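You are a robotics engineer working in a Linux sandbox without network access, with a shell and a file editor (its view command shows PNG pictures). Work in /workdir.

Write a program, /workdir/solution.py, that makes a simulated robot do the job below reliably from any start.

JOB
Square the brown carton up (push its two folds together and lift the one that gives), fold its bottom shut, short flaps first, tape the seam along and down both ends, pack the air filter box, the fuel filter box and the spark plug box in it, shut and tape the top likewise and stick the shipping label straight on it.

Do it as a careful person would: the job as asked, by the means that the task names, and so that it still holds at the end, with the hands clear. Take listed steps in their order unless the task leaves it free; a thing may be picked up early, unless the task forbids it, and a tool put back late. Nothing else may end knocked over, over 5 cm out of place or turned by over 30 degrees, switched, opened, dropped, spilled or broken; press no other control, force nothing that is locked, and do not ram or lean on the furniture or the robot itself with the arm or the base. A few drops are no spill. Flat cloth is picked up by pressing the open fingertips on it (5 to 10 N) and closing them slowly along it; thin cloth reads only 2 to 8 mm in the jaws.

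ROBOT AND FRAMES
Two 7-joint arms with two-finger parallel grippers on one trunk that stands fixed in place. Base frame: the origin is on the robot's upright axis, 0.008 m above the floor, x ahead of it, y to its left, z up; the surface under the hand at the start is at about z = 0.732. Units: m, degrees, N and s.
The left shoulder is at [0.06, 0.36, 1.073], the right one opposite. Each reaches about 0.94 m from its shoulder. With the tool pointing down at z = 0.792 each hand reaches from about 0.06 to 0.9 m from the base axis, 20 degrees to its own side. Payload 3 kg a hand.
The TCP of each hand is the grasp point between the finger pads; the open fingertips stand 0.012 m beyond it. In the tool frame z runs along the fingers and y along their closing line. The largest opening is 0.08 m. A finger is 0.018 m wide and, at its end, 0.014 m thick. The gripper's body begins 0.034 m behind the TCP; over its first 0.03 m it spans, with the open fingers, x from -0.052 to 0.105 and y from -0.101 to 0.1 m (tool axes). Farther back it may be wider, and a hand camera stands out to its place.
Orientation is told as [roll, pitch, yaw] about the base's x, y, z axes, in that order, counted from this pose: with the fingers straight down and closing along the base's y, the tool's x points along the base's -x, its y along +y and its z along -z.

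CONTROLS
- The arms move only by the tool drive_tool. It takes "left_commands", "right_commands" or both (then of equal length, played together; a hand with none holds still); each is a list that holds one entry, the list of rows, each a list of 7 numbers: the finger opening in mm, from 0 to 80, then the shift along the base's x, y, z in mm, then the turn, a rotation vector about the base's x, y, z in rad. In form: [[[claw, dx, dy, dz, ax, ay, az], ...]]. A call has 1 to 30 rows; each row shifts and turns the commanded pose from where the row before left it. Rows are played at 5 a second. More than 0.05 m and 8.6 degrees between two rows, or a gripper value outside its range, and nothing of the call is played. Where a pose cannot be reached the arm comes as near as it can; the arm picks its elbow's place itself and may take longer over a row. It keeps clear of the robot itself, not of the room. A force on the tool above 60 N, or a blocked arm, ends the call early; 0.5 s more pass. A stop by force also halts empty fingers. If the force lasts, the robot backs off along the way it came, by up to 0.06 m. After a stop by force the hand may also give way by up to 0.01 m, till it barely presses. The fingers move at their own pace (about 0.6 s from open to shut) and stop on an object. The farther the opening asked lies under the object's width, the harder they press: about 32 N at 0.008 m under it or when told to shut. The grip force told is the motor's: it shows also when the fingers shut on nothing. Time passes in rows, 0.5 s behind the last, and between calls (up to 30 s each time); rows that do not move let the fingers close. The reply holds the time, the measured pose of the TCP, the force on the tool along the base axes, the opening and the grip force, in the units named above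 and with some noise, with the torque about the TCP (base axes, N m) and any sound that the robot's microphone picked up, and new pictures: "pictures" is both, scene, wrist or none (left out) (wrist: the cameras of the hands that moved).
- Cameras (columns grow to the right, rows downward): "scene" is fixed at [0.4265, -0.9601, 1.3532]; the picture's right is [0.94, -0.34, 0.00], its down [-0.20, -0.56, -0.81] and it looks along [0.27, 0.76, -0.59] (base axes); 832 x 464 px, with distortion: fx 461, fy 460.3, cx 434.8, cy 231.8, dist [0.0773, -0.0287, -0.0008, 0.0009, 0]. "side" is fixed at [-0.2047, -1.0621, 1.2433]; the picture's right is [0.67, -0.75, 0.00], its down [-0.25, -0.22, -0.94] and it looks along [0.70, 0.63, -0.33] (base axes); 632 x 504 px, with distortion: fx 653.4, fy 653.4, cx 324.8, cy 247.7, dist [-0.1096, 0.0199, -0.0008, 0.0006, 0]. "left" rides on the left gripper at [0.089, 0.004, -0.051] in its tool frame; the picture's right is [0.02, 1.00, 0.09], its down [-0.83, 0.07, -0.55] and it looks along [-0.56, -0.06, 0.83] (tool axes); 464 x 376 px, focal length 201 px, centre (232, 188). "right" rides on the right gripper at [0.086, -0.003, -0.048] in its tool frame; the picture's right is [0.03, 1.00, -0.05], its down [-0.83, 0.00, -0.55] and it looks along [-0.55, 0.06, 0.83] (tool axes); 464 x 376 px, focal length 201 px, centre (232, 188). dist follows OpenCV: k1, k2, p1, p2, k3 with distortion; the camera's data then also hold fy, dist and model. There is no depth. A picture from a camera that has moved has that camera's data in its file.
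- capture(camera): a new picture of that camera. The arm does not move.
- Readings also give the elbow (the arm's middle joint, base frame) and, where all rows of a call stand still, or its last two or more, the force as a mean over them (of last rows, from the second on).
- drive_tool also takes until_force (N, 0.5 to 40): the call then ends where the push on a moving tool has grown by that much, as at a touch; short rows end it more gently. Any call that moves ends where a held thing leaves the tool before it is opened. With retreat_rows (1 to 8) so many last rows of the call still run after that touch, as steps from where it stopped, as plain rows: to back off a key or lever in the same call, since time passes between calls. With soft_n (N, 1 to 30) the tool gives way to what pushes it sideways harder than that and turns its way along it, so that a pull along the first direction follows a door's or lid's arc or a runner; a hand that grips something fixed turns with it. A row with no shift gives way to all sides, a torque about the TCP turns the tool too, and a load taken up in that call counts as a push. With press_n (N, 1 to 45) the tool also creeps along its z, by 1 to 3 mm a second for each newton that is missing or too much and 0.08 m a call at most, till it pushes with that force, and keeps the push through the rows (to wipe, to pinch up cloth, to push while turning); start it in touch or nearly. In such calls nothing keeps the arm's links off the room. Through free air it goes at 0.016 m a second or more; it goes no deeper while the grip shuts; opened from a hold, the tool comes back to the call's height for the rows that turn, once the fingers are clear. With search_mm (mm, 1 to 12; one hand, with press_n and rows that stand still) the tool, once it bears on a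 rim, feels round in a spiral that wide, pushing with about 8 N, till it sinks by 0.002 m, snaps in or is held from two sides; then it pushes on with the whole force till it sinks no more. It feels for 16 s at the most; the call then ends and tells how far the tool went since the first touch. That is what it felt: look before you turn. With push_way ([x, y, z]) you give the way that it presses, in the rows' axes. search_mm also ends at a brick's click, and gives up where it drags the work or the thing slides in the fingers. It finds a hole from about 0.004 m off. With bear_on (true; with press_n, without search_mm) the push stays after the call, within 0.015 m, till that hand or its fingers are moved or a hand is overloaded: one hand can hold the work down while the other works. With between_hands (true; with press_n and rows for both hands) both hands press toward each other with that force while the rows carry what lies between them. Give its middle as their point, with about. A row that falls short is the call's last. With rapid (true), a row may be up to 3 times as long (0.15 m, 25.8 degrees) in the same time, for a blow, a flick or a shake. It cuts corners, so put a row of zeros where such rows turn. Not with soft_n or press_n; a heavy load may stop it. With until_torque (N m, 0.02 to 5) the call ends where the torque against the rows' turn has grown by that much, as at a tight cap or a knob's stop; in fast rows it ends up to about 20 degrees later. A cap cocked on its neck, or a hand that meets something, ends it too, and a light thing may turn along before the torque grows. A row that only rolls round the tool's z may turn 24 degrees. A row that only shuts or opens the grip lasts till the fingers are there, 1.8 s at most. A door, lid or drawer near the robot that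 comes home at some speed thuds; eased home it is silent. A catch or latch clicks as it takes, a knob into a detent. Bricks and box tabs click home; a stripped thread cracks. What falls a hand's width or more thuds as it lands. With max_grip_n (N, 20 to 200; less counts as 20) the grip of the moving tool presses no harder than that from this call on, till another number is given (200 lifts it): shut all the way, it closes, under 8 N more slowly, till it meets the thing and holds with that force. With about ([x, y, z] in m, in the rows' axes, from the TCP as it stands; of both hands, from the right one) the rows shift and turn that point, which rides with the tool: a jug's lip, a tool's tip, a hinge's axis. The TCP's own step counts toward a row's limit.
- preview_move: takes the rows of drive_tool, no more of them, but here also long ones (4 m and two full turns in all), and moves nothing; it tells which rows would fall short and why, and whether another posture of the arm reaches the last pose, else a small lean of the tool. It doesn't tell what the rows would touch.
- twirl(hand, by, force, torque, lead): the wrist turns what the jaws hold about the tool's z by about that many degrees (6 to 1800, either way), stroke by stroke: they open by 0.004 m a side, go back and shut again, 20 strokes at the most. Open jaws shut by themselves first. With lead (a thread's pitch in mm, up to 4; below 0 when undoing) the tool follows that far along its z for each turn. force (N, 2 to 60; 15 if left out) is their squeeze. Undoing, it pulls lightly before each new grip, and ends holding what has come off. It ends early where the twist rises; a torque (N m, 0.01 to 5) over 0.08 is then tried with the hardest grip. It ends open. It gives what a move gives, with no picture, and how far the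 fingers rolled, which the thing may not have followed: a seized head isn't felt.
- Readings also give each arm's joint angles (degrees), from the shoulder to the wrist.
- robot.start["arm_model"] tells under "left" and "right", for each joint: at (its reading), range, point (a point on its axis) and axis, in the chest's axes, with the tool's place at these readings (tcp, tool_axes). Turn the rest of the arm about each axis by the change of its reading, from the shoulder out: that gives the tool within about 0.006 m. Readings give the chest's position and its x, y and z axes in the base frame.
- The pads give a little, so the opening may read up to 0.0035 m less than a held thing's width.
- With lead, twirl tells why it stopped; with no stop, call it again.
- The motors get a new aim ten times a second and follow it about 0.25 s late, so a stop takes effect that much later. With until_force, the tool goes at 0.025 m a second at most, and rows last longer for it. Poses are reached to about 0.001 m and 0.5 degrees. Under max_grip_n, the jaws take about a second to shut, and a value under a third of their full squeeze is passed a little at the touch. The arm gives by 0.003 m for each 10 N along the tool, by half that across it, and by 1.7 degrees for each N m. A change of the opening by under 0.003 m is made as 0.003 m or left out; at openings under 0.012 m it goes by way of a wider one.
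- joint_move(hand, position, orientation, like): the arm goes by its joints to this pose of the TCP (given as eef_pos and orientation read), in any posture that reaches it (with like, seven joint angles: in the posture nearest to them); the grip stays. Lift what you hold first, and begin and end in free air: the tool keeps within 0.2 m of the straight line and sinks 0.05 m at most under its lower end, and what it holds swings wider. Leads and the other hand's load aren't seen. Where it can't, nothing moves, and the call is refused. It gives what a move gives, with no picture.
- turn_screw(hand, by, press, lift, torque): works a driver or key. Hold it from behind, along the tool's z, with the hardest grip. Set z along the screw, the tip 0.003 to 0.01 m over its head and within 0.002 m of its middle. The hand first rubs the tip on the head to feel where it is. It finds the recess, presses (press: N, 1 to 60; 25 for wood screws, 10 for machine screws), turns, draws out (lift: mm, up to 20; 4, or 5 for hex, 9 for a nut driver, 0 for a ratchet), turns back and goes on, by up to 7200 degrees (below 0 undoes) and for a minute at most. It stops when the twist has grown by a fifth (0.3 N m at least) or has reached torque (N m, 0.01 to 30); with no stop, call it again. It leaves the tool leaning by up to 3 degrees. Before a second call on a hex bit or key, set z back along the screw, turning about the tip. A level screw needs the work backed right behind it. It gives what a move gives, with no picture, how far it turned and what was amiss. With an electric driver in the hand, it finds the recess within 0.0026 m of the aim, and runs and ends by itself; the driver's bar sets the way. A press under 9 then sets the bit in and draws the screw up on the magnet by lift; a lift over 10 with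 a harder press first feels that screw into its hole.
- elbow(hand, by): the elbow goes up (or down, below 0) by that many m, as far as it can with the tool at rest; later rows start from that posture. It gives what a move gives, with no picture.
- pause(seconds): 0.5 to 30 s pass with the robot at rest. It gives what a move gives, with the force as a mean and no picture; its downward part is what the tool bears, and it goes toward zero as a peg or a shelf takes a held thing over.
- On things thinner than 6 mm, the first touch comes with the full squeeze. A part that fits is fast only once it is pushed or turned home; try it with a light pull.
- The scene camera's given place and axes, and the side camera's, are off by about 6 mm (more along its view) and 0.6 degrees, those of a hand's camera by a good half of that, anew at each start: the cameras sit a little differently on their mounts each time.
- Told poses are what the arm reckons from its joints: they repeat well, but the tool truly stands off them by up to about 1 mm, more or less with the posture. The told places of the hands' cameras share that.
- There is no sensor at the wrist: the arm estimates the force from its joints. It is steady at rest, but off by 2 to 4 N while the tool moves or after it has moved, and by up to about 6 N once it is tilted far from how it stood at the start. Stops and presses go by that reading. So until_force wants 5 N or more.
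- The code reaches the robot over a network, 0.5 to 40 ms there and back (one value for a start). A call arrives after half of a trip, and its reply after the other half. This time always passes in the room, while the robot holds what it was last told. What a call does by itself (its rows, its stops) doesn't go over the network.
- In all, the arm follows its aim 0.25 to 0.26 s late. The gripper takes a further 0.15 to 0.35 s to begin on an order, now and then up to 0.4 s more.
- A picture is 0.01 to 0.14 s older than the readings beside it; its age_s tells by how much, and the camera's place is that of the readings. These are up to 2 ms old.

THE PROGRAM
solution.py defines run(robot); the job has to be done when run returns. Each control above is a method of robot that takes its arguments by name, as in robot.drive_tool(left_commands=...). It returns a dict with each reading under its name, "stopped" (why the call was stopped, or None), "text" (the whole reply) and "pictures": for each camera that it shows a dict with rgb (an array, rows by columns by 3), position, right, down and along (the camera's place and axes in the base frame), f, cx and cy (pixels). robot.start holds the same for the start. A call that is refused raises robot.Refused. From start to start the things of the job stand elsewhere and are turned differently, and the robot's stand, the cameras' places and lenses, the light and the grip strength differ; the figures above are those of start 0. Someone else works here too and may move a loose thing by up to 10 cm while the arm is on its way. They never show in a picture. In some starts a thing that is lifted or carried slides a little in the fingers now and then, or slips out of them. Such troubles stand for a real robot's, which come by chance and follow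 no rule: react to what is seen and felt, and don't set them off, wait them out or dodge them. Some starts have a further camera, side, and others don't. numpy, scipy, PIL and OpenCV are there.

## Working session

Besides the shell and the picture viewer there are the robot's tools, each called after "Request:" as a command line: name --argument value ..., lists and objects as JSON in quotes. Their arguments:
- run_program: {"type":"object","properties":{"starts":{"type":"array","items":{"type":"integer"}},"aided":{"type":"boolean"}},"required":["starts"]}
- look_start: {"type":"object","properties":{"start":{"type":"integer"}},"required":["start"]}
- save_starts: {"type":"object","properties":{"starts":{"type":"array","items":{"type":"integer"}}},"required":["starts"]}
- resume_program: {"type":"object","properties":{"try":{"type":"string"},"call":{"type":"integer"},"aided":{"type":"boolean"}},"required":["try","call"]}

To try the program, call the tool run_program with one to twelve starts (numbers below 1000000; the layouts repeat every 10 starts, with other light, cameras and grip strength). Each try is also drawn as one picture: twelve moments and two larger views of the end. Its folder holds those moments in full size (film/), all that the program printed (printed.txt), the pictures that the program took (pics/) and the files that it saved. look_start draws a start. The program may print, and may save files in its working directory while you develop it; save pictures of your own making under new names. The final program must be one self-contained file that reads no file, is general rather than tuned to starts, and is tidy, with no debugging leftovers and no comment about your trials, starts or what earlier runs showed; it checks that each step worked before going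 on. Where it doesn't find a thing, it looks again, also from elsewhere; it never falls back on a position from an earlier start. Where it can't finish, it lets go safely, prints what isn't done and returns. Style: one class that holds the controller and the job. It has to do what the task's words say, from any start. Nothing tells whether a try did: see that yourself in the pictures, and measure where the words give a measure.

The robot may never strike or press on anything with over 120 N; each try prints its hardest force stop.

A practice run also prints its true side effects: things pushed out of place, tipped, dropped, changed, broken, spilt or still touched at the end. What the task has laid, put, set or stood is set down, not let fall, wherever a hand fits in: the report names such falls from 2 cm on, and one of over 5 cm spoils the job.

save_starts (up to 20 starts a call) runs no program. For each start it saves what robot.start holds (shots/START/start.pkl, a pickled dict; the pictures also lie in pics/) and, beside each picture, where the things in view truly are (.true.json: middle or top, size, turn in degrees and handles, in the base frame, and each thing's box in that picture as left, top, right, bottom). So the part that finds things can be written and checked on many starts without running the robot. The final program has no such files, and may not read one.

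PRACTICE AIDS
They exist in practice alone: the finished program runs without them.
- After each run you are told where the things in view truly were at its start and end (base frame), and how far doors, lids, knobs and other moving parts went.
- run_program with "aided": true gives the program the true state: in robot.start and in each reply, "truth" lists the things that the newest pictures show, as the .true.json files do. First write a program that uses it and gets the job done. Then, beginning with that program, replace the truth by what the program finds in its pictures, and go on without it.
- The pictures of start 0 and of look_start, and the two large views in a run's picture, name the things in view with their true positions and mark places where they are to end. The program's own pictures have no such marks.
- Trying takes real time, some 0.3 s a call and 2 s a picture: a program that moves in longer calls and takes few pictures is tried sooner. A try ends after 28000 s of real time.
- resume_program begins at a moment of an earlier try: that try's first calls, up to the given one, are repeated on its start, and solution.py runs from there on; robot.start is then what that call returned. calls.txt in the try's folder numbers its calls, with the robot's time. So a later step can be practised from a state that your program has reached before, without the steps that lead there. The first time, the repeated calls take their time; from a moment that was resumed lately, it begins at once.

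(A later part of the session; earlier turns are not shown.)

```bash
cd /workdir; cat src/e_seeing.py; cat dev/harness.py
```

```text
    # ------------------------------------------------------------ seeing

    def picture(self, hand):
        picture = self.call('capture', camera=hand)['pictures'][hand]
        return self.developed(dict(picture, hand=hand, told=camera_pose(picture), tool=self.pose(hand),
                                   gap=self.gap(hand), other=self.joints(OTHER[hand])))

    def developed(self, view):
        """The view with what is known of its camera's place and colours applied."""
        hand = view['hand']
        gain, offset = self.balance.get(hand, (1, 0))
        view = dict(view, camera=corrected(view['told'], self.camera_error[hand]), smooth=view['rgb'].astype(np.float32),
                    tones=(tones(view['rgb']) * gain + offset).astype(np.float32))
        return dict(view, free=unhidden(view, arm_spheres(OTHER[hand], view['other'][None])[0]))

    def view_from(self, hand, eye, target, body=None):
        """A view of a target from as near to a place as the arm gets, with the hand on the given side of its camera."""
        home = unit((SHOULDER[hand] - eye) * LEVEL)
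        if body is None:
            body = home if unit(target - eye)[2] < -0.9 else (target - eye) * LEVEL
        poses = []
        for place in eye + np.arange(0, 0.4, 0.02)[:, None] * home:
            camera = aim(target - place, np.cross(body, target - place)) @ turn(X, -11)
            poses.append(opened(within((place, camera), inverse(self.mount[hand])), 80))
        joints, strain = easiest(hand, poses)
        tight = np.array([max(0.02 - clearance(spheres, self.obstacles()), 0) for spheres in arm_spheres(hand, joints)])
        self.travel(hand, [poses[np.argmin(strain + (tight / 0.01) ** 2 + 0.15 * np.arange(len(poses)))]])
        return self.picture(hand)

    def balance_colours(self, views):
        """Scales each camera's tones so that the table and the card read the same in both."""
        places = GRID[(np.abs(GRID[..., 0] - 0.77) < 0.17) & (np.abs(GRID[..., 1] + 0.27) < 0.55)][::5] + self.table * Z
        for hand in HANDS:
            values = np.vstack([sample(tones(view['rgb']), pixels)[sample(view['free'], pixels) > 0.99]
                                for view in views if view['hand'] == hand for pixels in [project(view, places)]])
            table = np.median(values[values[:, 0] < np.percentile(values[:, 0], 45)], axis=0)
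            warm = values[values[:, 0] > table[0] + 0.5]
            card = np.median(warm[warm[:, 0] >= np.percentile(warm[:, 0], 25)], axis=0) if len(warm) > 50 else table + 0.95 * X
            gain = np.array([0.95 / (card[0] - table[0])] * 2 + [1])
            middle = np.r_[(table + card)[:2] / 2, table[2]]
            self.balance[hand] = gain, [0.14, 0.06, 0] - gain * middle
        return [self.developed(view) for view in views]

    def find_table_edges(self, views):
        """The front, left and right edges, each as (inward normal, offset)."""
        chart = footprints(views, 'table', [self.table])
        chart[footprints(views, 'card', [self.table]) > 0] = 0

        def edge(yaw, cells):
            normal = turn(Z, yaw) @ X
            depth = np.round(GRID[cells] @ normal / CELL).astype(int)
            behind = np.cumsum(np.bincount(depth - depth.min(), chart[cells])[::-1])[::-1]
            return behind.max(), yaw, normal, (depth.min() + behind.argmax()) * CELL

        middle = (GRID[..., 0] < 0.85) & (np.abs(GRID[..., 1] + 0.25) < 0.45)
        _, yaw, normal, offset = max((edge(yaw, middle) for yaw in np.arange(-30, 30.1, 0.5)), key=lambda e: e[0])
        strip = np.abs(GRID @ normal - offset - 0.17) < 0.15
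        self.table_edges = [(normal, offset), edge(yaw - 90, strip & (GRID[..., 1] > -0.2))[2:],
                            edge(yaw + 90, strip & (GRID[..., 1] < -0.2))[2:]]

    def inset(self, points):
        """How far inside the table's edges the points lie."""
        return np.min([points @ normal - offset for normal, offset in self.table_edges], axis=0)

    def model(self, name, form):
        """The colour of a thing, the parts of it that have that colour, and the room that it takes.

        The form of a box is its scale and how far it is dented, that of the carton the angle of its walls and its upper flaps.
        A thing's stance is 0 while it lies flat, 1 on its edge and 2 on its end.
        """
        if name == 'feeder':
            return 'white', [WAITING_LABEL], [WAITING_LABEL, FEEDER_BODY]
        if name == 'label':
            return 'white', [LABEL_SHEET], [HANGING_LABEL]
        if name == 'board':
            return 'pale', [BOARD_FACE], [BOARD_FACE]
        if name == 'gun' and self.stances[name]:
            return 'tape', *[[within(GUN_ON_EDGE, part) for part in parts] for parts in ([GUN_HANDLE, *GUN_TAPE], GUN_BODY)]
        if name == 'gun':
            return 'red', GUN_RED_PARTS, GUN_BODY
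        if name in GOODS:
            box = block((GOODS[name] * form[0] - form[1] * Y)[[[0, 1, 2], [0, 2, 1], [1, 2, 0]][self.stances[name]]])
            return name, [box], [box]
        panels = standing_carton(self.middle, form[0], form[1:]) if self.middle else lying_carton(form[0])
        return 'card', panels, panels

    def note(self, name, frame, form=None):
        self.frames[name] = frame
        self.forms[name] = np.array(self.forms[name] if form is None else form, float)
        self.boxes[name] = [within(frame, box) for box in self.model(name, self.forms[name])[2]]

    def search(self, name, views):
        """The rough x, y and yaw of a thing anywhere on the table, and how clearly it shows."""
        on_table = (self.inset(GRID) > -0.02) & (GRID @ self.table_edges[0][0] - self.table_edges[0][1] < 0.7)
        colour, parts, _ = self.model(name, self.forms[name])

        def chart(colour, *heights):
            return footprints(views, colour, self.table + np.array(heights))

        if name == 'feeder':
            white, dark = chart('white', FEEDER[2]), chart('dark', FEEDER[2])
            rim = [block((0.1, 0.016, 0), LABEL_OVERHANG, y) for y in (-0.05, 0.05)]
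            return best_place(lambda yaw: on_table * (mean_under(white, stencil(parts, yaw))
                                                      + mean_under(dark, stencil(rim, yaw))) / 2, np.arange(-90, 90, 6))
        if name == 'board':
            pale, table = chart('pale', 0), chart('table', 0)
            foot, before = ([block((0.02, 0.42, 0), x)] for x in (0.01, -0.01))
            beside = [block((0.02, 0.03, 0), 0.01, y) for y in (-0.23, 0.23)]
            return best_place(lambda yaw: on_table * (2 * mean_under(pale, stencil(foot, yaw)) + sum(
                mean_under(table, stencil(zone, yaw)) for zone in (before, beside))) / 4, np.arange(-45, 46, 2))
        points = np.vstack([corners(box) for box in parts])
        if name == 'gun':
            shows, yaws = chart(colour, 0.048), np.arange(-180, 180, 5)
            if self.stances[name]:
                parts = [block((0.126, 0.028, 0), 0.005), block((0.16, 0.048, 0), 0.16)]
        else:
            if name == 'carton' and self.middle:
                points = points[points[:, 2] < self.middle + LID]
                points[:, :2] = np.clip(points[:, :2], [-END_WALL, -SIDE_WALL], [END_WALL, SIDE_WALL])
            shows, yaws = chart(colour, 0.003, points[:, 2].max()), np.arange(-180, 0, 4 if name == 'carton' else 7.5)
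            parts = [block(np.ptp(points, axis=0), *(points.min(0) + points.max(0))[:2] / 2)]
        return best_place(lambda yaw: on_table * stands_out(shows, parts, yaw), yaws)

    def in_carton(self, place):
        return self.middle == LID and (np.abs((place[:2] - self.frames['carton'][0][:2]) @ self.frames['carton'][1][:2, :2]) < [END_WALL, SIDE_WALL]).all()

    def resting(self, name, place):
        """The frame of a thing that lies at an x, y and yaw: on the table, on the lid, in the carton or on a box in it."""
        level = self.table
        if name == 'label' and self.in_carton(place):
            level += 2 * LID
        elif name in GOODS and self.in_carton(place):
            under = [box for other in list(GOODS)[:list(GOODS).index(name)] for box in self.boxes[other]
                     if clearance(np.r_[place[:2], box[0][2], 0], [box]) < 0]
            level = max([level + 2 * CARD] + [middle[2] + half[2] for middle, _, half in under])
        return level_frame(*place, level)

    def shape(self, name, values):
        frame = self.resting(name, values[:3])
        return [within(frame, box) for box in self.model(name, values[3:3 + len(self.forms[name])])[1]]

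    def fit(self, name, views, place):
        """The share of a thing's outline that the views show near a place, its stance, and the place and form that fit."""
        form = self.forms[name]
        spread = [0.02, 0.02, 10, *([0.05, 0.0003] if name in GOODS else [5, 20, 20, 20, 20])[:len(form)]]
        values, share, _ = fit_outline(views, lambda values: self.shape(name, values), self.model(name, form)[0], [*place, *form], spread)
        return share * (name not in GOODS or abs(values[3] - 1) < 0.18), self.stances[name], values

    def locate(self, name, views):
        """Fits a thing to the views: as it lay last, or else as it shows best. Returns whether it was found."""
        last, stance = self.frames.get(name), self.stances[name]
        fits = [self.fit(name, views, place_of(last)) if last else (0, stance, None)]
        for self.stances[name] in STANCES.get(name, [0]) if fits[0][0] < 0.8 else ():
            place, score = self.search(name, views)
            if last and name in ('carton', 'label', *GOODS):
                place[2] = wrap(place[2], place_of(last)[2], 180)
            if score > 0.2:
                fits.append(self.fit(name, views, place))
        share, found, values = max(fits, key=lambda fit: fit[0] + 0.05 * (fit is fits[0]) + 0.05 * (fit[1] == stance))
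        self.stances[name] = found if share > 0.5 else stance
        if share > 0.5:
            self.note(name, self.resting(name, values[:3]), values[3:])
        return share > 0.5

    def check_grip(self, hand, views):
        """Sees how a thing truly lies between the fingers, where it can slide and swing."""
        name, grip = self.held[hand]
        colour, parts = ('tape', GUN_TAPE) if name == 'gun' else self.model(name, self.forms[name])[:2]

        def slipped(values):
            return grip[0] + [values[0], 0, values[1]], turn(Y, values[2]) @ grip[1], grip[2]

        def shape(values):
            return [within(within(self.pose(hand), inverse(slipped(values))), part) for part in parts]

        spread = [0.015, 0.002 if name == 'gun' else 0.008, 10]
        values, share, _ = max((fit_outline(views, shape, colour, [0, 0, swing], spread, (24, 14, 7, 4, 3)) for swing in (0, -15, 15)),
                               key=lambda fit: fit[1] - abs(fit[0][2]) / 100)
        if share < 0.3:
            raise RuntimeError(f'the {name} does not show in the hand')
        self.held[hand] = name, slipped(values)

    def overview(self, shift=0.0):
        """Views of the whole table from above."""
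        eyes = [(hand, np.array([0.7 - abs(shift), y + shift, 1.16]))
                for hand, y in (('right', -0.66), ('left', 0.0), ('left', 0.3), ('right', -0.33))]
        return [self.view_from(hand, eye, eye + 0.2 * X - Z) for hand, eye in eyes]

    def flanking_views(self, name):
        """A view of a thing's last place from either side."""
        middle = np.mean([box[0] for box in self.boxes[name]], axis=0)
        return [self.view_from(hand, middle + [-0.12, 0.22 * SIDE[hand], 0.25], middle) for hand in HANDS]

    def find(self, name, views=None):
        """Looks for a thing in the given views, then round its last place, then over the whole table."""
        if not (views and self.locate(name, views)
                or name in self.frames and self.locate(name, self.flanking_views(name))
                or any(self.locate(name, self.overview(shift)) for shift in (0.06, -0.1))):
            raise RuntimeError(f'the {name} is not to be found')

    def find_all(self, views):
        self.find_table_edges(views)
        for name in THINGS:
            self.find(name, views)

    def confirm_carton(self):
        """Checks from where the hands stand that the carton has not been moved while they were on their way."""
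        share, _, values = self.fit('carton', [self.picture(hand) for hand in HANDS], place_of(self.frames['carton']))
        if share < 0.3 or apart(self.resting('carton', values[:3]), self.frames['carton']) > 0.015:
            self.find('carton')
            raise RuntimeError('the carton is not where it was')

    def calibrate_cameras(self):
        """Finds how the cameras truly sit on the hands, from views of the flat carton."""
        frame, views = self.frames['carton'], []
        for hand in HANDS:
            end = frame[0] + frame[1] @ X * (WIDTH / 2 - 0.1 * SIDE[hand])
            for eye, body in (((-0.03, 0, 0.34), (-1, 0.3, 0)), ((-0.08, 0.04, 0.2), (1, 0, 0)), ((-0.02, 0.15, 0.15), (0, -1, 0))):
                mirror = np.array([1, SIDE[hand], 1])
                views.append(self.view_from(hand, end + eye * mirror, end, body * mirror))

        def camera(view, values):
            return corrected(view['told'], values[4:].reshape(2, 6)[HANDS.index(view['hand'])])

        self.find('carton', views[3:4])
        values, share, _ = fit_outline(views, lambda values: self.shape('carton', values), 'card',
                                       [*place_of(self.frames['carton']), FLAT_ANGLE, *np.zeros(12)],
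                                       [0.02, 0.02, 5, 0.5] + ([0.005] * 3 + [0.007] * 3) * 2, (28, 16, 9, 5, 3, 3), camera)
        if share < 0.6:
            raise RuntimeError('the views of the carton do not agree')
        self.camera_error = dict(zip(HANDS, values[4:].reshape(2, 6)))
        self.note('carton', level_frame(*values[:3], self.table), values[3:4])


# ================= development harness
import pickle, os, time, builtins, traceback
np.set_printoptions(precision=4, suppress=True, linewidth=170)
_LOG = open('log.txt', 'w')
def print(*a, **k): builtins.print(*a, **k, file=_LOG, flush=True)
TRUE_NAMES = {'gun': 'red tape gun', 'label': 'shipping label', 'feeder': 'shipping label', 'board': 'leaflet'}
def true_carton(T):
    t = {k[13:]: v for k, v in T.items() if k.startswith('brown')}
    th = [t[k]['now'] if k != 'back wall' else 180 - t[k]['now'] for k in ('left wall', 'right wall', 'back wall') if k in t]
    th = th[0] if th else 90.
    s, h, e = 0.075 * cos(th), 0.075 * sin(th), 0.0017
    mid = dict(front=np.array([-s, 0, -h - e]), back=np.array([s, 0, h + e]), right=np.array([0.11 + e, 0, 0]), left=np.array([-0.11 - e, 0, 0]))
    A, B = [], []
    for k, v in t.items():
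        w = k.split()
        if k == '': A.append(mid['front']); B.append(v['centre'])
        elif w[-1] == 'wall': A += [mid[w[0]], mid[w[0]] - 0.05 * Y]; B += [v['centre'], np.array(v['centre']) + 0.05 * np.array(v['axis'])]
        elif w[-1] == 'flap': A.append(mid[w[0]] + Y * (1 if w[1] == 'top' else -1) * (0.0505 if w[0] in ('front', 'back') else 0.047)); B.append(v['pivot'])
    if len(A) < 4: return None
    A, B = np.array(A), np.array(B)
    R = Rotation.align_vectors(B - B.mean(0), A - A.mean(0))[0].as_matrix(); C = B.mean(0) - R @ A.mean(0)
    return C, R, th, {k: v for k, v in t.items() if 'flap' in k}, C + R @ mid['front']
class Dev(CartonPacker):
    n = 0; truth = {}; verbose = False; stale = True
    def call(self, control, **a):
        self.n += 1
        try: r = super().call(control, **a)
        except RuntimeError as e: self.n -= 1; print(f'   [{self.n}] {str(e)[:170]}'); raise
        if control == 'capture':
            self.truth = {**({} if self.stale else self.truth), **{t['name']: t for t in r.get('truth') or ()}}; self.stale = False
            return r
        ex = [l[:150] for l in r['text'].split('\n') if not l.startswith(('t:', 'left_', 'right_', 'chest', 'stops so far', 'stopped', 'heard: rip', 'right joints allow', 'left joints allow'))]
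        f = max(np.linalg.norm(self.force(h)) for h in HANDS)
        if ex or f > 35 or r['stopped'] and 'until_force' not in a: print(f'   [{self.n}] {control} F{f:.0f}', (r['stopped'] or '')[:110], ex)
        if self.verbose: self.tell()
        return r
    def tell(self, tag=''):
        F = self.frames['carton']
        print(f'   [{self.n}]', tag, *[f"{h[0].upper()} {(within(inverse(F), self.pose(h))[0] * 1000).round(1)} F{(self.force(h) @ F[1]).round(1)} g{self.gap(h) * 1000:.0f}" for h in HANDS])
    def picture(self, hand):
        v = super().picture(hand); v['n'] = self.n
        pickle.dump({k: x for k, x in v.items() if k not in ('smooth', 'tones', 'free')}, open(f'v{self.n}.pkl', 'wb'))
        return v
    def peek(self, tag='', cam='scene'):
        self.stale = True; p = self.call('capture', camera=cam)['pictures'][cam]; pickle.dump(p, open(f'p{self.n}.pkl', 'wb'))
        print(f'   [{self.n}] peek', tag, self.versus('carton')); self.stale = True
    def versus(self, name):
        if name not in self.frames: return ''
        F = self.frames[name]
        if name == 'carton':
            t = true_carton(self.truth)
            if not t: return ''
            C, R, th, flaps, front = t; out = f'true th {th:.1f} at {((C if self.middle else front) - F[0]) @ F[1] * 1000 // 0.1 / 10} yaw {wrap(heading(R[:, 0]) - place_of(F)[2], 0, 180):.1f}'
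            if self.middle:
                up = [v for v in flaps.values() if v['pivot'][2] > C[2]]
                out += f' tilt {np.degrees(np.arccos(min(abs(R[2, 1]), 1))):.1f} flaps ' + str([next((round(v['now']) for v in up if (np.array(v['pivot']) - C) @ F[1] @ d > 0.05), None) for d in (-Y, X, Y, -X)])
            return out
        t = self.truth.get(TRUE_NAMES.get(name, name))
        if not t: return ''
        p = np.array(t['handles'][0] if name == 'gun' else t['centre'])
        return f"true at {(p - F[0]) @ F[1] * 1000 // 0.1 / 10} yaw {wrap(t['yaw'] + 90 * (name in ('label', 'feeder', 'board')) - place_of(F)[2], 0, 180):.1f}" + (f" scale {max(t['size']) / GOODS[name][0]:.3f} tilt {t.get('tilt')}" if name in GOODS else '')
    def locate(self, name, views, *a, **k):
        FITS.clear(); ok = super().locate(name, views, *a, **k); self.stale = True
        print(f"  [{self.n}] {name[:6]} v{[v['n'] for v in views]} {FITS}", *((np.round(place_of(self.frames[name]), 3), np.round(self.forms[name], 2 if name in GOODS else 1), self.versus(name)) if ok else ['NOT FOUND']))
        return ok
    def run(self, first=0, last=99):
        for i, (name, *step) in list(enumerate(self.steps()))[first:last + 1]:
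            pickle.dump({k: v for k, v in self.__dict__.items() if k != 'robot'}, open(f'step{i}.pkl', 'wb'))
            print(f"STEP {i} {name} (call {self.n}, t {self.reading['t']:.0f}, cpu {time.process_time():.0f})")
            try: self.attempt(*step, **({'tries': TRIES} if TRIES else {}))
            except Exception: print(*traceback.format_exc().splitlines()[-1 if 'RuntimeError' in traceback.format_exc()[-300:] else -9:], sep='\n'); return
        pickle.dump({k: v for k, v in self.__dict__.items() if k != 'robot'}, open(f'step{i + 1}.pkl', 'wb'))
        print(f"END (call {self.n}, t {self.reading['t']:.0f}, cpu {time.process_time():.0f})")
FITS = []; _fit = fit_outline
def fit_outline(*a, **k):
    r = _fit(*a, **k); FITS.append(round(float(r[1]), 2)); return r
class Tape:
    """Records the replies; with AT, first plays those of the earlier run up to that call."""
    def __init__(self, robot):
        self.robot, self.start, self.Refused, self.out, self.old = robot, robot.start, robot.Refused, open('replies.pkl', 'wb'), []
    def load(self, n):
        f = open(f'/workdir/runs/{RESUME}/replies.pkl', 'rb')
        while True:
            try: e = pickle.load(f)
            except EOFError: break
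            if n < e[0] <= AT: self.old.append(e)
    def __getattr__(self, control):
        def call(**a):
            if self.old:
                _, c, r = self.old.pop(0); assert c == control, (self.job.n, c, control)
            else:
                try: r = getattr(self.robot, control)(**a)
                except self.Refused as e: r = str(e)
            pickle.dump((self.job.n, control, r), self.out); self.out.flush()
            if isinstance(r, str): raise self.Refused(r)
            return r
        return call
def run(robot):
    robot = Tape(robot)
    if RESUME:
        j = Dev.__new__(Dev); j.__dict__.update(pickle.load(open(f'/workdir/runs/{RESUME}/step{FIRST}.pkl', 'rb'))); j.robot = robot; j.verbose = False; j.patch()
    else: j = Dev(robot)
    robot.job = j
    if AT: robot.load(j.n)
    j.run(FIRST, LAST)
_cg = Dev.check_grip
def check_grip(self, hand, views):
    FITS.clear(); a = self.held[hand][1]
    try: _cg(self, hand, views)
    finally: b = self.held[hand][1]; print(f"  [{self.n}] grip v{[v['n'] for v in views]} {FITS}", ((b[0] - a[0]) * 1000).round(1), np.degrees(rotvec(b[1] @ a[1].T))[1].round(1))
Dev.check_grip = check_grip
def goods(self):
    self.stale = True; self.call('capture', camera='scene'); self.call('capture', camera='left'); self.call('capture', camera='right'); F = self.frames['carton']
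    print('   goods', self.versus('carton'), *[f"\n     {n[:3]} {((np.array(t['centre']) - F[0]) @ F[1] * 1000).round()} yaw {wrap(t['yaw'] - place_of(F)[2], 0, 90):.0f} tilt {t.get('tilt')}" for n in GOODS for t in [self.truth.get(n)] if t])
Dev.goods = goods
def patch(self):
    self.__dict__.setdefault('stances', dict.fromkeys(self.forms, 0)); self.__dict__.setdefault('flaws', [])
    if 'feeder' not in self.forms:
        for d in (self.frames, self.boxes): d['feeder'] = d.pop('label')
        self.forms['feeder'] = []; self.stances['feeder'] = 0
Dev.patch = patch
def confirm_carton(self):
    V = [self.picture(hand) for hand in HANDS]; share, _, values = self.fit('carton', V, place_of(self.frames['carton']))
    print(f"  [{self.n}] confirm {share:.2f} {apart(self.resting('carton', values[:3]), self.frames['carton']) * 1000:.0f}")
Dev.confirm_carton = confirm_carton
def let_go(self, hand, opening):
    n = self.held[hand][0]
    if n in GOODS: print(f"  [{self.n}] release {n[:3]} {GOODS[n][1] * self.forms[n][0] * 1000:.1f} gap {self.gap(hand) * 1000:.1f} F {self.reading[hand + '_grasp_force']:.0f}")
    CartonPacker.let_go(self, hand, opening)
Dev.let_go = let_go
def patch(self):
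    if 'homes' not in self.__dict__:
        self.homes = {'gun': self.gun_home}
        for n in GOODS: self.forms[n] = np.r_[self.forms[n], 0]
Dev.patch = patch
```

```bash
cd /workdir; cat src/c_vision.py; sed -n 125,156p src/b_paths.py >/dev/null; cat dev/p1.py; cat dev/ed.py; cat sm.sh
```

```text
# ---------------------------------------------------------------- shapes, as lists of boxes

def level_frame(x, y, yaw, z):
    return np.array([x, y, z]), joint_turn(np.radians(yaw), 2)


def place_of(frame):
    return np.r_[frame[0][:2], heading(frame[1][:, 0])]


def carton_tube(angle, upper, lower):
    """Walls and flaps round the z axis. The flaps' angles go: long at -y, short at +x, long at +y, short at -x."""
    ahead = np.array([cos(angle), sin(angle), 0])
    corner, panels = -LENGTH / 2 * X - WIDTH / 2 * ahead, []
    for i, (along, size) in enumerate(((X, LENGTH), (ahead, WIDTH), (-X, LENGTH), (-ahead, WIDTH))):
        out, crease = np.array([along[1], -along[0], 0]), SHORT_CREASE if i % 2 else LONG_CREASE
        middle = corner + size / 2 * along + CARD / 2 * out
        panels.append((middle, np.array([along, out, Z]).T, np.array([size / 2, CARD / 2, crease])))
        for up, folded in ((Z, upper[i]), (-Z, lower[i])):
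            span, face = cos(folded) * up - sin(folded) * out, cos(folded) * out + sin(folded) * up
            panels.append((middle + crease * up + FLAP / 2 * span, np.array([along, face, span]).T,
                           np.array([size / 2 - 0.003 * (i % 2), CARD / 2, FLAP / 2])))
        corner = corner + size * along
    return panels


def lying_carton(angle):
    frame = WIDTH / 2 * (cos(angle) * X + sin(angle) * Z) + CARD * Z, turn(X, 90)
    return [within(frame, panel) for panel in carton_tube(angle, [0] * 4, [0] * 4)]


def standing_carton(middle, angle, flaps):
    """The height of its middle tells how it stands: on its open top flaps, on its far end or on its bottom."""
    frame = middle * Z, turn(Y, 90 * (middle == ON_END))
    return [within(frame, panel) for panel in carton_tube(angle, flaps, [90 * (middle == LID)] * 4)]


def block(size, x=0.0, y=0.0, base=0.0):
    return np.array([x, y, base + size[2] / 2]), np.eye(3), np.array(size) / 2


def drum(middle, radius, half, count=8):
    size = np.array([radius, radius * np.tan(np.pi / 2 / count), half])
    return [(middle, turn(Z, 180 * i / count), size) for i in range(count)]


GUN_HANDLE = block((0.126, 0.0215, 0.028), 0.005, base=GUN_HEIGHT - 0.014)
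GUN_RED_PARTS = [GUN_HANDLE, *drum(GUN_ROLL + 0.0232 * Z, 0.0377, 0.0002)]
GUN_TAPE = [*drum(GUN_ROLL, 0.054, 0.024), *drum(GUN_ROLLER, ROLLER_RADIUS, 0.024, 4),
            (np.array([0.2017, 0.009, GUN_HEIGHT]), turn(Z, -63), np.array([0.05, 0.0003, 0.024]))]
GUN_BODY = [GUN_HANDLE, block((0.09, 0.05, 0.058), 0.205, -0.02),
            *[(GUN_ROLL, turn(Z, a), np.array([0.056, 0.023, GUN_HEIGHT])) for a in range(0, 180, 45)]]
GUN_ON_EDGE = np.array([0, GUN_HEIGHT, 0.042]), turn(X, 90)
LABEL_SHEET, HANGING_LABEL = block(LABEL + 0.0002 * Z), block((0.08, LABEL[1], 0.1), -0.017, base=-0.1)
WAITING_LABEL = shifted(LABEL_SHEET, (FEEDER[2] - 0.0005) * Z)
FEEDER_BODY = block(FEEDER, LABEL_OVERHANG)
BOARD_FACE = within((0 * X, turn(Y, 30)), block((0.004, 0.42, 0.32)))
FLAT_CARTON = block((LENGTH + WIDTH, 2 * ON_FLAPS, 0.012), WIDTH / 2)


# ---------------------------------------------------------------- the room that work takes
# Each is told by its outermost poses, the spheres round what is moved, and the box that the table has to bear.

def squaring_work():
    folds = {'left': [at_fold(-1, 15, x, 0.0035) for x in (-0.145, -0.1)],
             'right': [at_fold(1, 15, 0.28, 0.007)] + [at_lifted_fold(angle, 0, 0) for angle in (50, 90, 135)]}
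    clamp = clamping_paths(X, ON_END, [(ON_SIDE * Z, 20, 0.03), (ON_SIDE * Z, 20, -0.01), (0.17 * Z, 0, 0)])
    return joined(folds, clamp), filled(block((0.49, 2 * ON_FLAPS, 0.03), 0.02)), block((LENGTH + WIDTH, 0.17, 0), WIDTH / 2)


def closing_work():
    paths = [clamping_paths(-Y, ON_SIDE, [(ON_FLAPS * Z, 45, 0.03), (0.185 * Z, 0, 0), (ON_END * Z, -45, 0.03),
                                          (ON_END * Z - 0.035 * X, 60, 0.03), (0.087 * Z, -30, 0.03)])]
    crosswise = 0 * X, turn(Z, -QUARTER_TURN)
    paths.append(placed(crosswise, clamping_paths(X, ON_END, [(0.17 * Z, -50, 0), (ON_FLAPS * Z, -70, 0.03)])))
    paths += [pinching_paths(0, 0), placed(crosswise, pinching_paths(0, 0))]
    room = [within((0 * X, turn(Z, -yaw)), block((2 * ON_END, 2 * ON_SIDE, 0.02), base=0.03)) for yaw in np.linspace(0, QUARTER_TURN, 4)]
    for middle in (ON_FLAPS, LID):
        guns = [gun_at(middle, *stage) for stage in ((0.15, 0.03, 96), (0.145, -0.05, 96), (0.02, 0.009, 96), (-0.05, 0.006, 40),
                                                     (-0.131, 0, 40), (-0.122, -0.045, 40), (-0.15, -0.045, 58))]
        room += [within(guns[1], box) for box in GUN_BODY[1:3]]
        paths += [long_flap_paths(middle, [(-0.012, 0.09, 20), pulling_out(85), (0.09, 0.018, 45), pushing_in(100)]),
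                  short_flap_paths(middle, [(0, 0.085, 0.008), (0, 0.05, 0.008), (90, 0.03, 0), (160, 0.03, 0)]),
                  {'right': [within(gun, gun_grip()) for gun in guns], 'left': [on_lid(middle, -0.08, 0, 0), on_lid(middle, 0.04, 0.05, 0, 26)]}]
    return joined(*paths), np.vstack([filled(box) for box in room]), block((LENGTH, WIDTH, 0))


# ---------------------------------------------------------------- pictures
# A view is a picture with its camera's pose, its tones (warmth, greenness, lightness) and the mask of
# what the robot doesn't hide. Maps lie on the table's plane.

CELL = 0.004
GRID = np.stack(np.meshgrid(np.arange(0.3, 1.3, CELL), np.arange(-1.2, 0.7, CELL), [0.0], indexing='ij'), -1)[:, :, 0]
CORNERS = np.array(list(itertools.product((-1.0, 1.0), repeat=3)))
EDGES = [(a, b) for a, b in itertools.combinations(CORNERS, 2) if (a != b).sum() == 1]


def camera_pose(picture):
    return np.array(picture['position']), aim(picture['along'], np.array(picture['right']))


def project(view, points):
    local = (points - view['camera'][0]) @ view['camera'][1]
    pixels = local[..., :2] / np.maximum(local[..., 2:], 0.005) * view['f'] + [view['cx'] - 0.5, view['cy'] - 0.5]
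    return np.clip(pixels, -9000, 9000)


def sample(image, pixels, outside=0):
    flat = pixels.astype(np.float32).reshape(len(pixels), -1, 2)
    values = cv2.remap(image, flat, None, cv2.INTER_LINEAR, borderValue=outside)
    return values.reshape(pixels.shape[:-1] + image.shape[2:])


def corners(box):
    return box[0] + CORNERS * box[2] @ box[1].T


def rays_meet(view, pixels, boxes):
    eye, axes = view['camera']
    rays = np.column_stack([(pixels - [view['cx'] - 0.5, view['cy'] - 0.5]) / view['f'], np.ones(len(pixels))]) @ axes.T
    met = np.zeros(len(pixels), bool)
    for middle, box_axes, half in boxes:
        origin, way = (eye - middle) @ box_axes, rays @ box_axes + 1e-12
        a, b = (-half - origin) / way, (half - origin) / way
        met |= np.maximum(np.minimum(a, b).max(1), 0) < np.maximum(a, b).min(1)
    return met


def tones(rgb):
    red, green, blue = np.log(cv2.GaussianBlur(rgb.astype(np.float32), (0, 0), 0.8) + 6).transpose(2, 0, 1)
    return np.dstack([red - blue, green - (red + blue) / 2, (red + green + blue) / 3])


def above(value, limit, width):
    return np.clip(0.5 + (value - limit) / width, 0, 1)


def likeness(view, colour):
    """How much each pixel looks like a colour, from 0 to 1."""
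    warm, green, light = view['tones'].transpose(2, 0, 1)
    tests = {
        'table': lambda: above(-0.1, warm, 0.14) * above(light, -0.6, 0.2),
        'card': lambda: above(warm, 0.38, 0.2) * above(green, -0.22, 0.1),
        'tape': lambda: above(warm, 0.83, 0.2),
        'red': lambda: above(warm, 0.45, 0.3) * above(-0.22, green, 0.15),
        'white': lambda: above(light, 0.1, 0.3) * above(0.4, np.abs(warm - 0.1), 0.15),
        'pale': lambda: above(warm, -0.08, 0.14) * above(0.45, warm, 0.15) * above(light, -0.4, 0.3),
        'dark': lambda: above(-0.3, light, 0.3) * above(0.45, np.abs(warm + 0.1), 0.15),
        'spark plug box': lambda: above(warm, 0.5, 0.3) * above(green - 0.12 * warm, 0.14, 0.12),
        'air filter box': lambda: above(0.3, warm, 0.2) * above(green, 0.26, 0.15),
        'fuel filter box': lambda: above(-0.6, warm + 0.7 * green, 0.25),
    }
    return tests[colour]().astype(np.float32)


def unhidden(view, other_arm):
    """The mask of the pixels that neither the camera's own hand nor the other arm hides."""
    mask = np.ones(view['rgb'].shape[:2], np.uint8)
    half = view['gap'] / 2
    parts = [corners(block((0.056, 0.21, 0.02), base=-0.055))]
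    for side in (-1, 1):
        tip = corners(block((0.019, 0.015, 0.022), y=side * (half + 0.007), base=-0.01))
        parts.append(np.vstack([tip, corners(block((0.024, 0.022, 0.016), y=side * (half + 0.017), base=-0.04))]))
    for part in parts:
        pixels = project(view, view['tool'][0] + part @ view['tool'][1].T)
        cv2.fillConvexPoly(mask, cv2.convexHull(pixels.astype(np.int32)), 0)
    for sphere in other_arm:
        offset = sphere[:3] - view['camera'][0]
        depth = offset @ view['camera'][1][:, 2]
        if depth > 0.45 * np.linalg.norm(offset):
            radius = 1.15 * view['f'] * sphere[3] * np.linalg.norm(offset) / depth ** 2
            cv2.circle(mask, project(view, sphere[:3]).astype(int).tolist(), int(radius), 0, -1)
    return cv2.erode(mask, np.ones((15, 15), np.uint8)).astype(np.float32)


def footprints(views, colour, levels):
    """A map from -1 to 1 of where the colour shows at all the given levels; 0 where nothing is seen."""
    total, count = 0, 0
    for view in views:
        like = cv2.morphologyEx(likeness(view, colour), cv2.MORPH_CLOSE, np.ones((5, 5), np.uint8))
        pixels = [project(view, GRID + level * Z) for level in levels]
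        seen = np.min([sample(view['free'], p) for p in pixels], axis=0)
        total = total + seen * (2 * np.min([sample(like, p) for p in pixels], axis=0) - 1)
        count = count + seen
    return (total / np.maximum(count, 1)).astype(np.float32)


def stencil(boxes, yaw, grow=0.0):
    """The boxes' footprint, turned and grown, as a map round their frame's origin."""
    reach = int(max(np.linalg.norm(corners(box)[:, :2], axis=1).max() for box in boxes) / CELL) + 9
    cells = np.stack(np.meshgrid(*[np.arange(-reach, reach + 1) * CELL] * 2, [0], indexing='ij'), -1)[:, :, 0]
    cells = cells @ turn(Z, yaw)
    inside = [(np.abs((cells - middle * LEVEL) @ axes) <= half + grow)[..., :2].all(-1) for middle, axes, half in boxes]
    return np.any(inside, axis=0).astype(np.float32)


def mean_under(chart, weights):
    return cv2.filter2D(chart, -1, weights / weights.sum(), borderType=cv2.BORDER_CONSTANT)


def stands_out(chart, boxes, yaw):
    """For each place on a map, how well the boxes' footprint fits there, up to 1."""
    inside = stencil(boxes, yaw)
    return (mean_under(chart, inside) - mean_under(chart, stencil(boxes, yaw, 0.016) - inside)) / 2


def best_place(score, yaws):
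    """The x, y and yaw where a map that depends on the yaw is highest, and its value there."""
    charts = np.array([score(yaw) for yaw in yaws])
    k, i, j = np.unravel_index(charts.argmax(), charts.shape)
    return [*GRID[i, j, :2], yaws[k]], charts[k, i, j]


def outline_points(boxes, owner, local):
    middles, axes, halves = (np.array(part)[owner] for part in zip(*boxes))
    return middles + np.einsum('nij,nj->ni', axes, local * halves)


def outline_matches(view, boxes, colour, reach):
    """Points on the boxes' outline with the picture's nearest fitting edge, and how many points are in view."""
    owner, local, ahead = [], [], []
    for (i, box), (a, b) in itertools.product(enumerate(boxes), EDGES):
        count = int(np.linalg.norm((b - a) * box[2]) / 0.006)
        for share in (np.arange(count) + 0.5) / max(count, 1):
            owner.append(i)
            local.append(a + (b - a) * share)
            ahead.append(a + (b - a) * (share + 0.001))
    owner, local = np.array(owner * 2), np.array(local * 2)
    pixels = project(view, outline_points(boxes, owner, local))
    normal = unit(project(view, outline_points(boxes, owner, np.array(ahead * 2))) - pixels + 1e-9)[:, ::-1] * [1, -1]
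    normal[len(normal) // 2:] *= -1
    keep = np.minimum(sample(view['free'], pixels - 3 * normal), sample(view['free'], pixels + 3 * normal)) > 0.99
    for offset, wanted in ((0.05, False), (3, False), (-2, True)):
        keep[keep] = rays_meet(view, (pixels + offset * normal)[keep], boxes) == wanted
    owner, local, pixels, normal = owner[keep], local[keep], pixels[keep], normal[keep]
    if not keep.any():
        return owner, local, pixels, normal, 0
    steps = np.arange(-reach - 3, reach + 3.1, 0.5)
    lines = pixels[:, None] + steps[:, None] * normal[:, None]
    aside = normal[:, None, ::-1] * [1, -1]
    profile = np.mean([sample(view['smooth'], lines + k * aside) for k in (-1, 0, 1)], axis=0)
    slope = np.linalg.norm(ndimage.gaussian_filter1d(profile, 1.2, axis=1, order=1), axis=-1)
    like = sample(likeness(view, colour), lines)
    drop = np.roll(like, 5, axis=1) - np.roll(like, -5, axis=1)
    peak = (slope >= np.roll(slope, 1, axis=1)) & (slope > np.roll(slope, -1, axis=1)) & (np.abs(steps) <= reach)
    merit = peak * (drop > 0.3) * (sample(view['free'], lines) > 0.99) * drop * slope / (1 + (steps / reach) ** 2)
    rows = np.flatnonzero(merit.max(1) > 0)
    best = merit[rows].argmax(1)
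    before, at, after = (slope[rows, best + k] for k in (-1, 0, 1))
    found = steps[best] + 0.25 * (before - after) / (before - 2 * at + after - 1e-9)
    return owner[rows], local[rows], pixels[rows] + found[:, None] * normal[rows], normal[rows], len(pixels)


def corrected(told, error):
    return within(told, (error[:3], Rotation.from_rotvec(error[3:]).as_matrix()))


def fit_outline(views, shape, colour, guess, spread, reaches=(12, 7, 4, 3), camera=None):
    """Fits shape(values), a list of boxes, to the views; camera(view, values) may move their cameras too.

    Returns the values, the share of the outline that was found, and how unsure each value remains.
    """
    guess, spread = np.array(guess, float), np.array(spread, float)

    def seen(scaled):
        values = guess + scaled * spread
        return shape(values), [dict(view, camera=camera(view, values)) if camera else view for view in views]

    def misses(scaled):
        boxes, moved = seen(scaled)
        return np.concatenate([((project(view, outline_points(boxes, owner, local)) - pixels) * normal).sum(1)
                               for view, (owner, local, pixels, normal, _) in zip(moved, matches)])

    scaled, stiffness = np.zeros(len(guess)), np.eye(len(guess))
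    for reach in reaches:
        boxes, moved = seen(scaled)
        matches = [outline_matches(view, boxes, colour, reach) for view in moved]
        miss = misses(scaled)
        slopes = np.array([(misses(scaled + 0.001 * e) - miss) / 0.001 for e in np.eye(len(guess))]).T
        change = 0 * scaled
        for softness in np.geomspace(reach, reach / 4, 6):
            weighted = slopes.T / (1 + ((miss + slopes @ change) / softness) ** 2) ** 2 / 4
            stiffness = weighted @ slopes + np.eye(len(guess))
            change = -np.linalg.solve(stiffness, weighted @ miss + scaled)
        scaled = scaled + change
    share = (np.abs(misses(scaled)) < 2).sum() / max(sum(match[-1] for match in matches), 15)
    return guess + scaled * spread, share, spread * np.sqrt(np.diag(np.linalg.inv(stiffness)))
exec(open('/workdir/dev/off.py').read())
W=pickle.load(open('/workdir/dev/worlds.pkl','rb'))
def world(s):
    j=packer(s); w=W[s]; j.table=w['table']; j.table_edges=w['table_edges']
    for n,f in w['frames'].items():
        p=place_of(f)
        if n=='label': p[2]=wrap(p[2],0,180); n='feeder'
        if n=='board' and p[0]<0.8: p[0]=1.0
        j.note(n,level_frame(*p,j.table),np.r_[w["forms"][n],0] if n in GOODS and "forms" in w else w.get("forms",{}).get(n))
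    return j
def top(j,extra=()):
    im=np.full((300,560,3),255,np.uint8); px=lambda p:(int((0.55-p[1])*350),int((1.2-p[0])*350))
    for c in j.swept:
        h=c[2]-j.table-0.06
        if h<c[3]: cv2.circle(im,px(c),int(350*np.sqrt(c[3]**2-max(h,0)**2)),(225,225,225),-1)
    for n,o in j.table_edges: t=np.cross(Z,n); cv2.line(im,px(n*o-2*t),px(n*o+2*t),(0,0,255),1)
    def box(b,c): cv2.polylines(im,[cv2.convexHull(np.array([px(p) for p in corners(b)]))],True,c,1)
    for b in extra: box(b,(180,180,0))
    for n,B in j.boxes.items():
        for b in (B if n!='carton' else [within(j.frames[n],FLAT_CARTON)]): box(b,(0,0,0))
    box(within(j.squaring_place,FLAT_CARTON),(255,0,0)); box(within(j.work_place,block((LENGTH,WIDTH,0))),(0,160,0))
    return im
if __name__=='__main__':
    ims=[]
    for s in map(int,sys.argv[1:] or range(10)):
        j=world(s); t0=time.time(); j.choose_places(); t1=time.time()
        print(s,'work',np.round(place_of(j.work_place),3),round(j.burden(j.work_place,*closing_work())[0],2),'sq',np.round(np.subtract(place_of(j.squaring_place),place_of(j.frames['carton'])),3),round(j.burden(j.squaring_place,*squaring_work())[0],2),round(t1-t0),end=' | ')
        old=[]
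        for n in (*GOODS,'gun'):
            a=j.awkwardness(n,j.frames[n])
            if a>0.6:
                old+=j.boxes[n]; j.note(n,j.parking_place(n)); print(n[:3],round(a,1),'->',round(j.awkwardness(n,j.frames[n]),1),end=' ')
        print(round(time.time()-t1)); ims.append(top(j,old))
    save('o',sheet(ims,3))
import glob
def sub(a,b,n=1):
    fs=[f for f in sorted(glob.glob('/workdir/src/*.py')) if a in open(f).read()]
    assert len(fs)==1,(fs,a); s=open(fs[0]).read(); assert n==0 or s.count(a)==1,(s.count(a),a); open(fs[0],'w').write(s.replace(a,b))
def redef(name,text):
    """replace a function or method by new text ('' deletes it)"""
    import re
    for f in sorted(glob.glob('/workdir/src/*.py')):
        L=open(f).read().split('\n')
        for i,l in enumerate(L):
            m=re.match(r'( *)def '+name+r'\(',l)
            if m and len(m[1])<=4:
                k=i+1
                while k<len(L) and (not L[k].strip() or len(L[k])-len(L[k].lstrip())>len(m[1])): k+=1
                if text:
                    while not L[k-1].strip(): k-=1
                open(f,'w').write('\n'.join(L[:i]+(text.strip('\n').split('\n') if text else [])+L[k:])); return
    raise KeyError(name)
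#!/bin/sh
# short summary of runs: troubles only
cd /workdir; N=${1:-$(ls runs | tail -1 | cut -c1-3)}
for R in runs/${N}*; do echo "== $R $(tail -n 2 $R/printed.txt | cut -c1-200)"; awk '/^STEP/{s=$2; next} /^  \[[0-9]+\] / && !/NOT FOUND/ {next} /heard: snap.\]/{next} /joint_move was refused/{next} {gsub(/  +/," "); gsub(/out of reach, approached as far as the arm can/,"OOR"); print s":"substr($0,1,170)}' $R/log.txt | head -${2:-14}; done
```

```bash
cd /workdir; tail -60 solution.py; ls runs | tail -14; cat runs/082*/log.txt | head -90
```

```text
import numpy as np
def run(robot):
    out = open('log.txt', 'w')
    T = {t['name']: t for t in robot.start['truth']}
    for name in ('air filter box', 'fuel filter box'):
        p = np.array(T[name]['centre']) + [0, 0, 0.013]; W = sorted(T[name]['size'])[1] * 1000; yaw = (T[name]['yaw'] + 110) % 180 - 110
        h = 'left' if p[1] > -0.14 else 'right'
        def fmt(r): return f"{r[h + '_finger_gap'] * 1000:.1f}/{r[h + '_grasp_force']:.0f}" + ''.join(l for l in r['text'].splitlines() if 'heard' in l) + (r['stopped'] or '')[:20]
        def rows(R, **k): return robot.drive_tool(**{h + '_commands': [[[float(x) for x in (list(r) + [0] * 7)[:7]] for r in R]]}, **k)
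        robot.joint_move(hand=h, position=[p[0] - 0.03, p[1], p[2] + 0.18], orientation=[0, 0, yaw]); rows([[80, 10, 0, -30]] * 3 + [[W + 20, 0, 0, -30]] * 3, max_grip_n=20)
        print('\n', name, W, h, end=': ', file=out); w = W - 3.0
        for k in range(8):
            rows([[w + (6, 12.2, 7.6, 20.8, 5.3, 9, 15, 6.5)[k]]])
            r = rows([[w]] * 3)
            print(f'{w:.1f}>' + fmt(r), fmt(robot.pause(seconds=3)), end=' | ', file=out, flush=True)
            if 'crack' in r['text']: break
            w = min(w, r[h + '_finger_gap'] * 1000 - 1.6)
        rows([[W + 20]]); rows([[W + 20, -5, 0, 30]] * 6); robot.joint_move(hand=h, position=[0.5, 0.4 * (1 if h == 'left' else -1), 1.0], orientation=[0, 0, 0])
        print('full', fmt(rows([[0]] * 3, max_grip_n=200)), file=out); rows([[80]])
    out.flush()
    raise SystemExit('test only')
075_start23
076_start30
076_start31
076_start32
077_start23
078_start23
079_start20
079_start40
080_start20
080_start40
081_start23
082_start20
082_start31
082_start40

 air filter box 51.0 left: 48.0>47.6/0stopped in row 3 (le 47.9/2 | 46.0>46.9/7 46.9/6 | 45.3>46.2/7heard: crack 46.2/7 | full 0.0/26

 fuel filter box 39.0 right: 36.0>36.7/4 36.7/4 | 35.1>36.0/6 36.0/6 | 34.4>35.4/7 35.4/7 | 33.8>34.7/8heard: crack 34.7/8 | full 0.0/24

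 air filter box 51.0 right: 48.0>50.2/5 50.2/6 | 48.0>50.5/4 50.5/5 | 48.0>50.5/4 50.5/5 | 48.0>50.5/5 50.5/5 | 48.0>50.5/4 50.5/5 | 48.0>50.5/4 50.5/4 | 48.0>50.5/4 50.5/4 | 48.0>50.5/4 50.5/4 | full 0.0/15

 air filter box 51.0 left: 48.0>48.8/11 48.8/11 | 47.2>48.1/12 48.0/11 | 46.5>47.8/12 47.8/12 | 46.2>47.8/12 47.8/12 | 46.2>47.2/13 47.2/14 | 45.6>47.2/12 47.2/11 | 45.6>47.2/12 47.2/12 | 45.6>46.6/13heard: crack 46.6/14 | full 0.0/51

 fuel filter box 39.0 right: 36.0>37.4/10 37.4/11 | 35.8>36.5/11 36.5/12 | 34.9>36.1/12 36.1/12 | 34.5>35.4/12 35.4/12 | 33.8>35.5/12 35.5/11 | 33.8>35.5/12 35.5/12 | 33.8>35.5/12 35.5/12 | 33.8>34.9/13 34.9/12 | full 0.0/44
```

```bash
cd /workdir; cat dev/off.py; timeout 550 python3 dev/p1.py
```

```text
import glob,pickle,json,sys,time,types
exec(''.join(open(f).read() for f in sorted(glob.glob('/workdir/src/*.py'))))
np.set_printoptions(precision=3,suppress=True,linewidth=170)
def save(n,im): cv2.imwrite(f'/workdir/pics/{n}.png',np.ascontiguousarray(im[...,::-1]))
def packer(s=0): return CartonPacker(types.SimpleNamespace(start=pickle.load(open(f'/workdir/shots/{s}/start.pkl','rb'))))
def draw(view,boxes,colour,im=None,k=2):
    im=cv2.resize(view['rgb'],None,fx=k,fy=k,interpolation=cv2.INTER_CUBIC) if im is None else im
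    for b in boxes:
        for a,c in EDGES:
            P=b[0]+np.array([a,c])*b[2]@b[1].T
            if ((P-view['camera'][0])@view['camera'][1][:,2]).min()>0.01:
                p=((project(view,P)+0.5)*k-0.5).round().astype(int); cv2.line(im,p[0].tolist(),p[1].tolist(),(255,0,255),1)
    if colour:
        for p in outline_matches(view,boxes,colour,3)[2]: cv2.circle(im,((p+0.5)*k-0.5).round().astype(int).tolist(),1,(0,255,0),-1)
    return im
def sheet(ims,cols):
    ims=list(ims)+[0*ims[0]]*(-len(ims)%cols); return np.vstack([np.hstack(ims[i:i+cols]) for i in range(0,len(ims),cols)])
T=pickle.load(open('/workdir/dev/truth.pkl','rb'))
def old_views(s):
    j=packer(s); V=[]
    for h in HANDS:
        p0=j.robot.start['pictures'][h]; j.mount[h]=within(inverse(j.pose(h)),(p0['position'],aim(p0['along'],p0['right'])))
        p=pickle.load(open(f'/workdir/runs/003_start{s}/{h[0]}.pkl','rb')); told=(p['position'],aim(p['along'],p['right']))
        V.append(j.developed(dict(p,hand=h,told=told,tool=within(told,inverse(j.mount[h])),gap=0.08,other=np.radians([-60,-20,0,90,0,90,0]))))
    j.table=T[s]['brown carton']['foot_top_z'][0]
    return j,V
def true_pose(th,n):
    t=th.get({'carton':'brown carton','gun':'red tape gun','label':'shipping label','board':'leaflet'}.get(n,n))
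    return t and [*(t['handles'][0] if n=='gun' else t['centre'])[:2],t['yaw']+90*(n in('label','board'))]
def state(run,step):
    j=CartonPacker.__new__(CartonPacker); j.dir=glob.glob(f'/workdir/runs/{run}*')[0]; j.__dict__.update(pickle.load(open(f'{j.dir}/step{step}.pkl','rb'))); return j
def vw(j,n): return j.developed(pickle.load(open(f'{j.dir}/v{n}.pkl','rb')))
0 work [ 0.628 -0.162 -2.5  ] 1.27 sq [-0.036  0.1   23.769] 0.16 1 | spa 12.6 -> 0.0 air 19.1 -> 0.0 fue 14.1 -> 0.0 gun 4.0 -> 0.0 4
1 work [  0.658  -0.175 -12.5  ] 0.48 sq [-0.108  0.159 11.882] 0.03 1 | spa 13.4 -> 0.0 air 19.1 -> 0.0 fue 10.4 -> 0.0 4
2 work [  0.695  -0.087 -17.5  ] 0.52 sq [-0.036  0.046  6.595] 0.1 1 | spa 1.8 -> 0.0 air 17.5 -> 0.0 fue 11.7 -> 0.0 gun 4.0 -> 0.0 2
3 work [  0.672  -0.113 -12.5  ] 0.44 sq [-0.055  0.016  5.553] 0.04 1 | spa 1.2 -> 0.0 air 19.1 -> 0.0 fue 14.2 -> 0.0 1
4 work [ 0.657 -0.012 -7.5  ] 0.47 sq [-0.024  0.056  4.556] 0.11 1 | air 15.8 -> 0.0 fue 12.8 -> 0.0 2
5 work [  0.68   -0.037 -12.5  ] 1.44 sq [ -0.023   0.097 -10.016] 0.02 1 | spa 8.2 -> 0.0 air 16.3 -> 0.0 fue 6.2 -> 0.0 gun 4.0 -> 0.0 2
6 work [  0.65   -0.088 -10.   ] 0.45 sq [-0.032  0.028  1.893] 0.04 1 | spa 8.6 -> 0.0 fue 6.5 -> 0.0 2
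7 work [ 0.657 -0.013 -7.5  ] 1.31 sq [-0.038  0.001 -1.5  ] 0.03 1 | spa 4.0 -> 0.0 air 19.1 -> 0.0 gun 4.0 -> 0.0 1
8 work [  0.642  -0.088 -15.   ] 0.23 sq [ 0.01   0.156 -0.189] 0.04 1 | spa 15.0 -> 0.0 air 19.1 -> 0.0 fue 4.0 -> 0.0 4
9 work [ 0.657 -0.087 -7.5  ] 0.58 sq [-0.072  0.028 -4.403] 0.04 1 | spa 13.2 -> 0.0 air 18.3 -> 0.0 fue 4.0 -> 0.0 2
```

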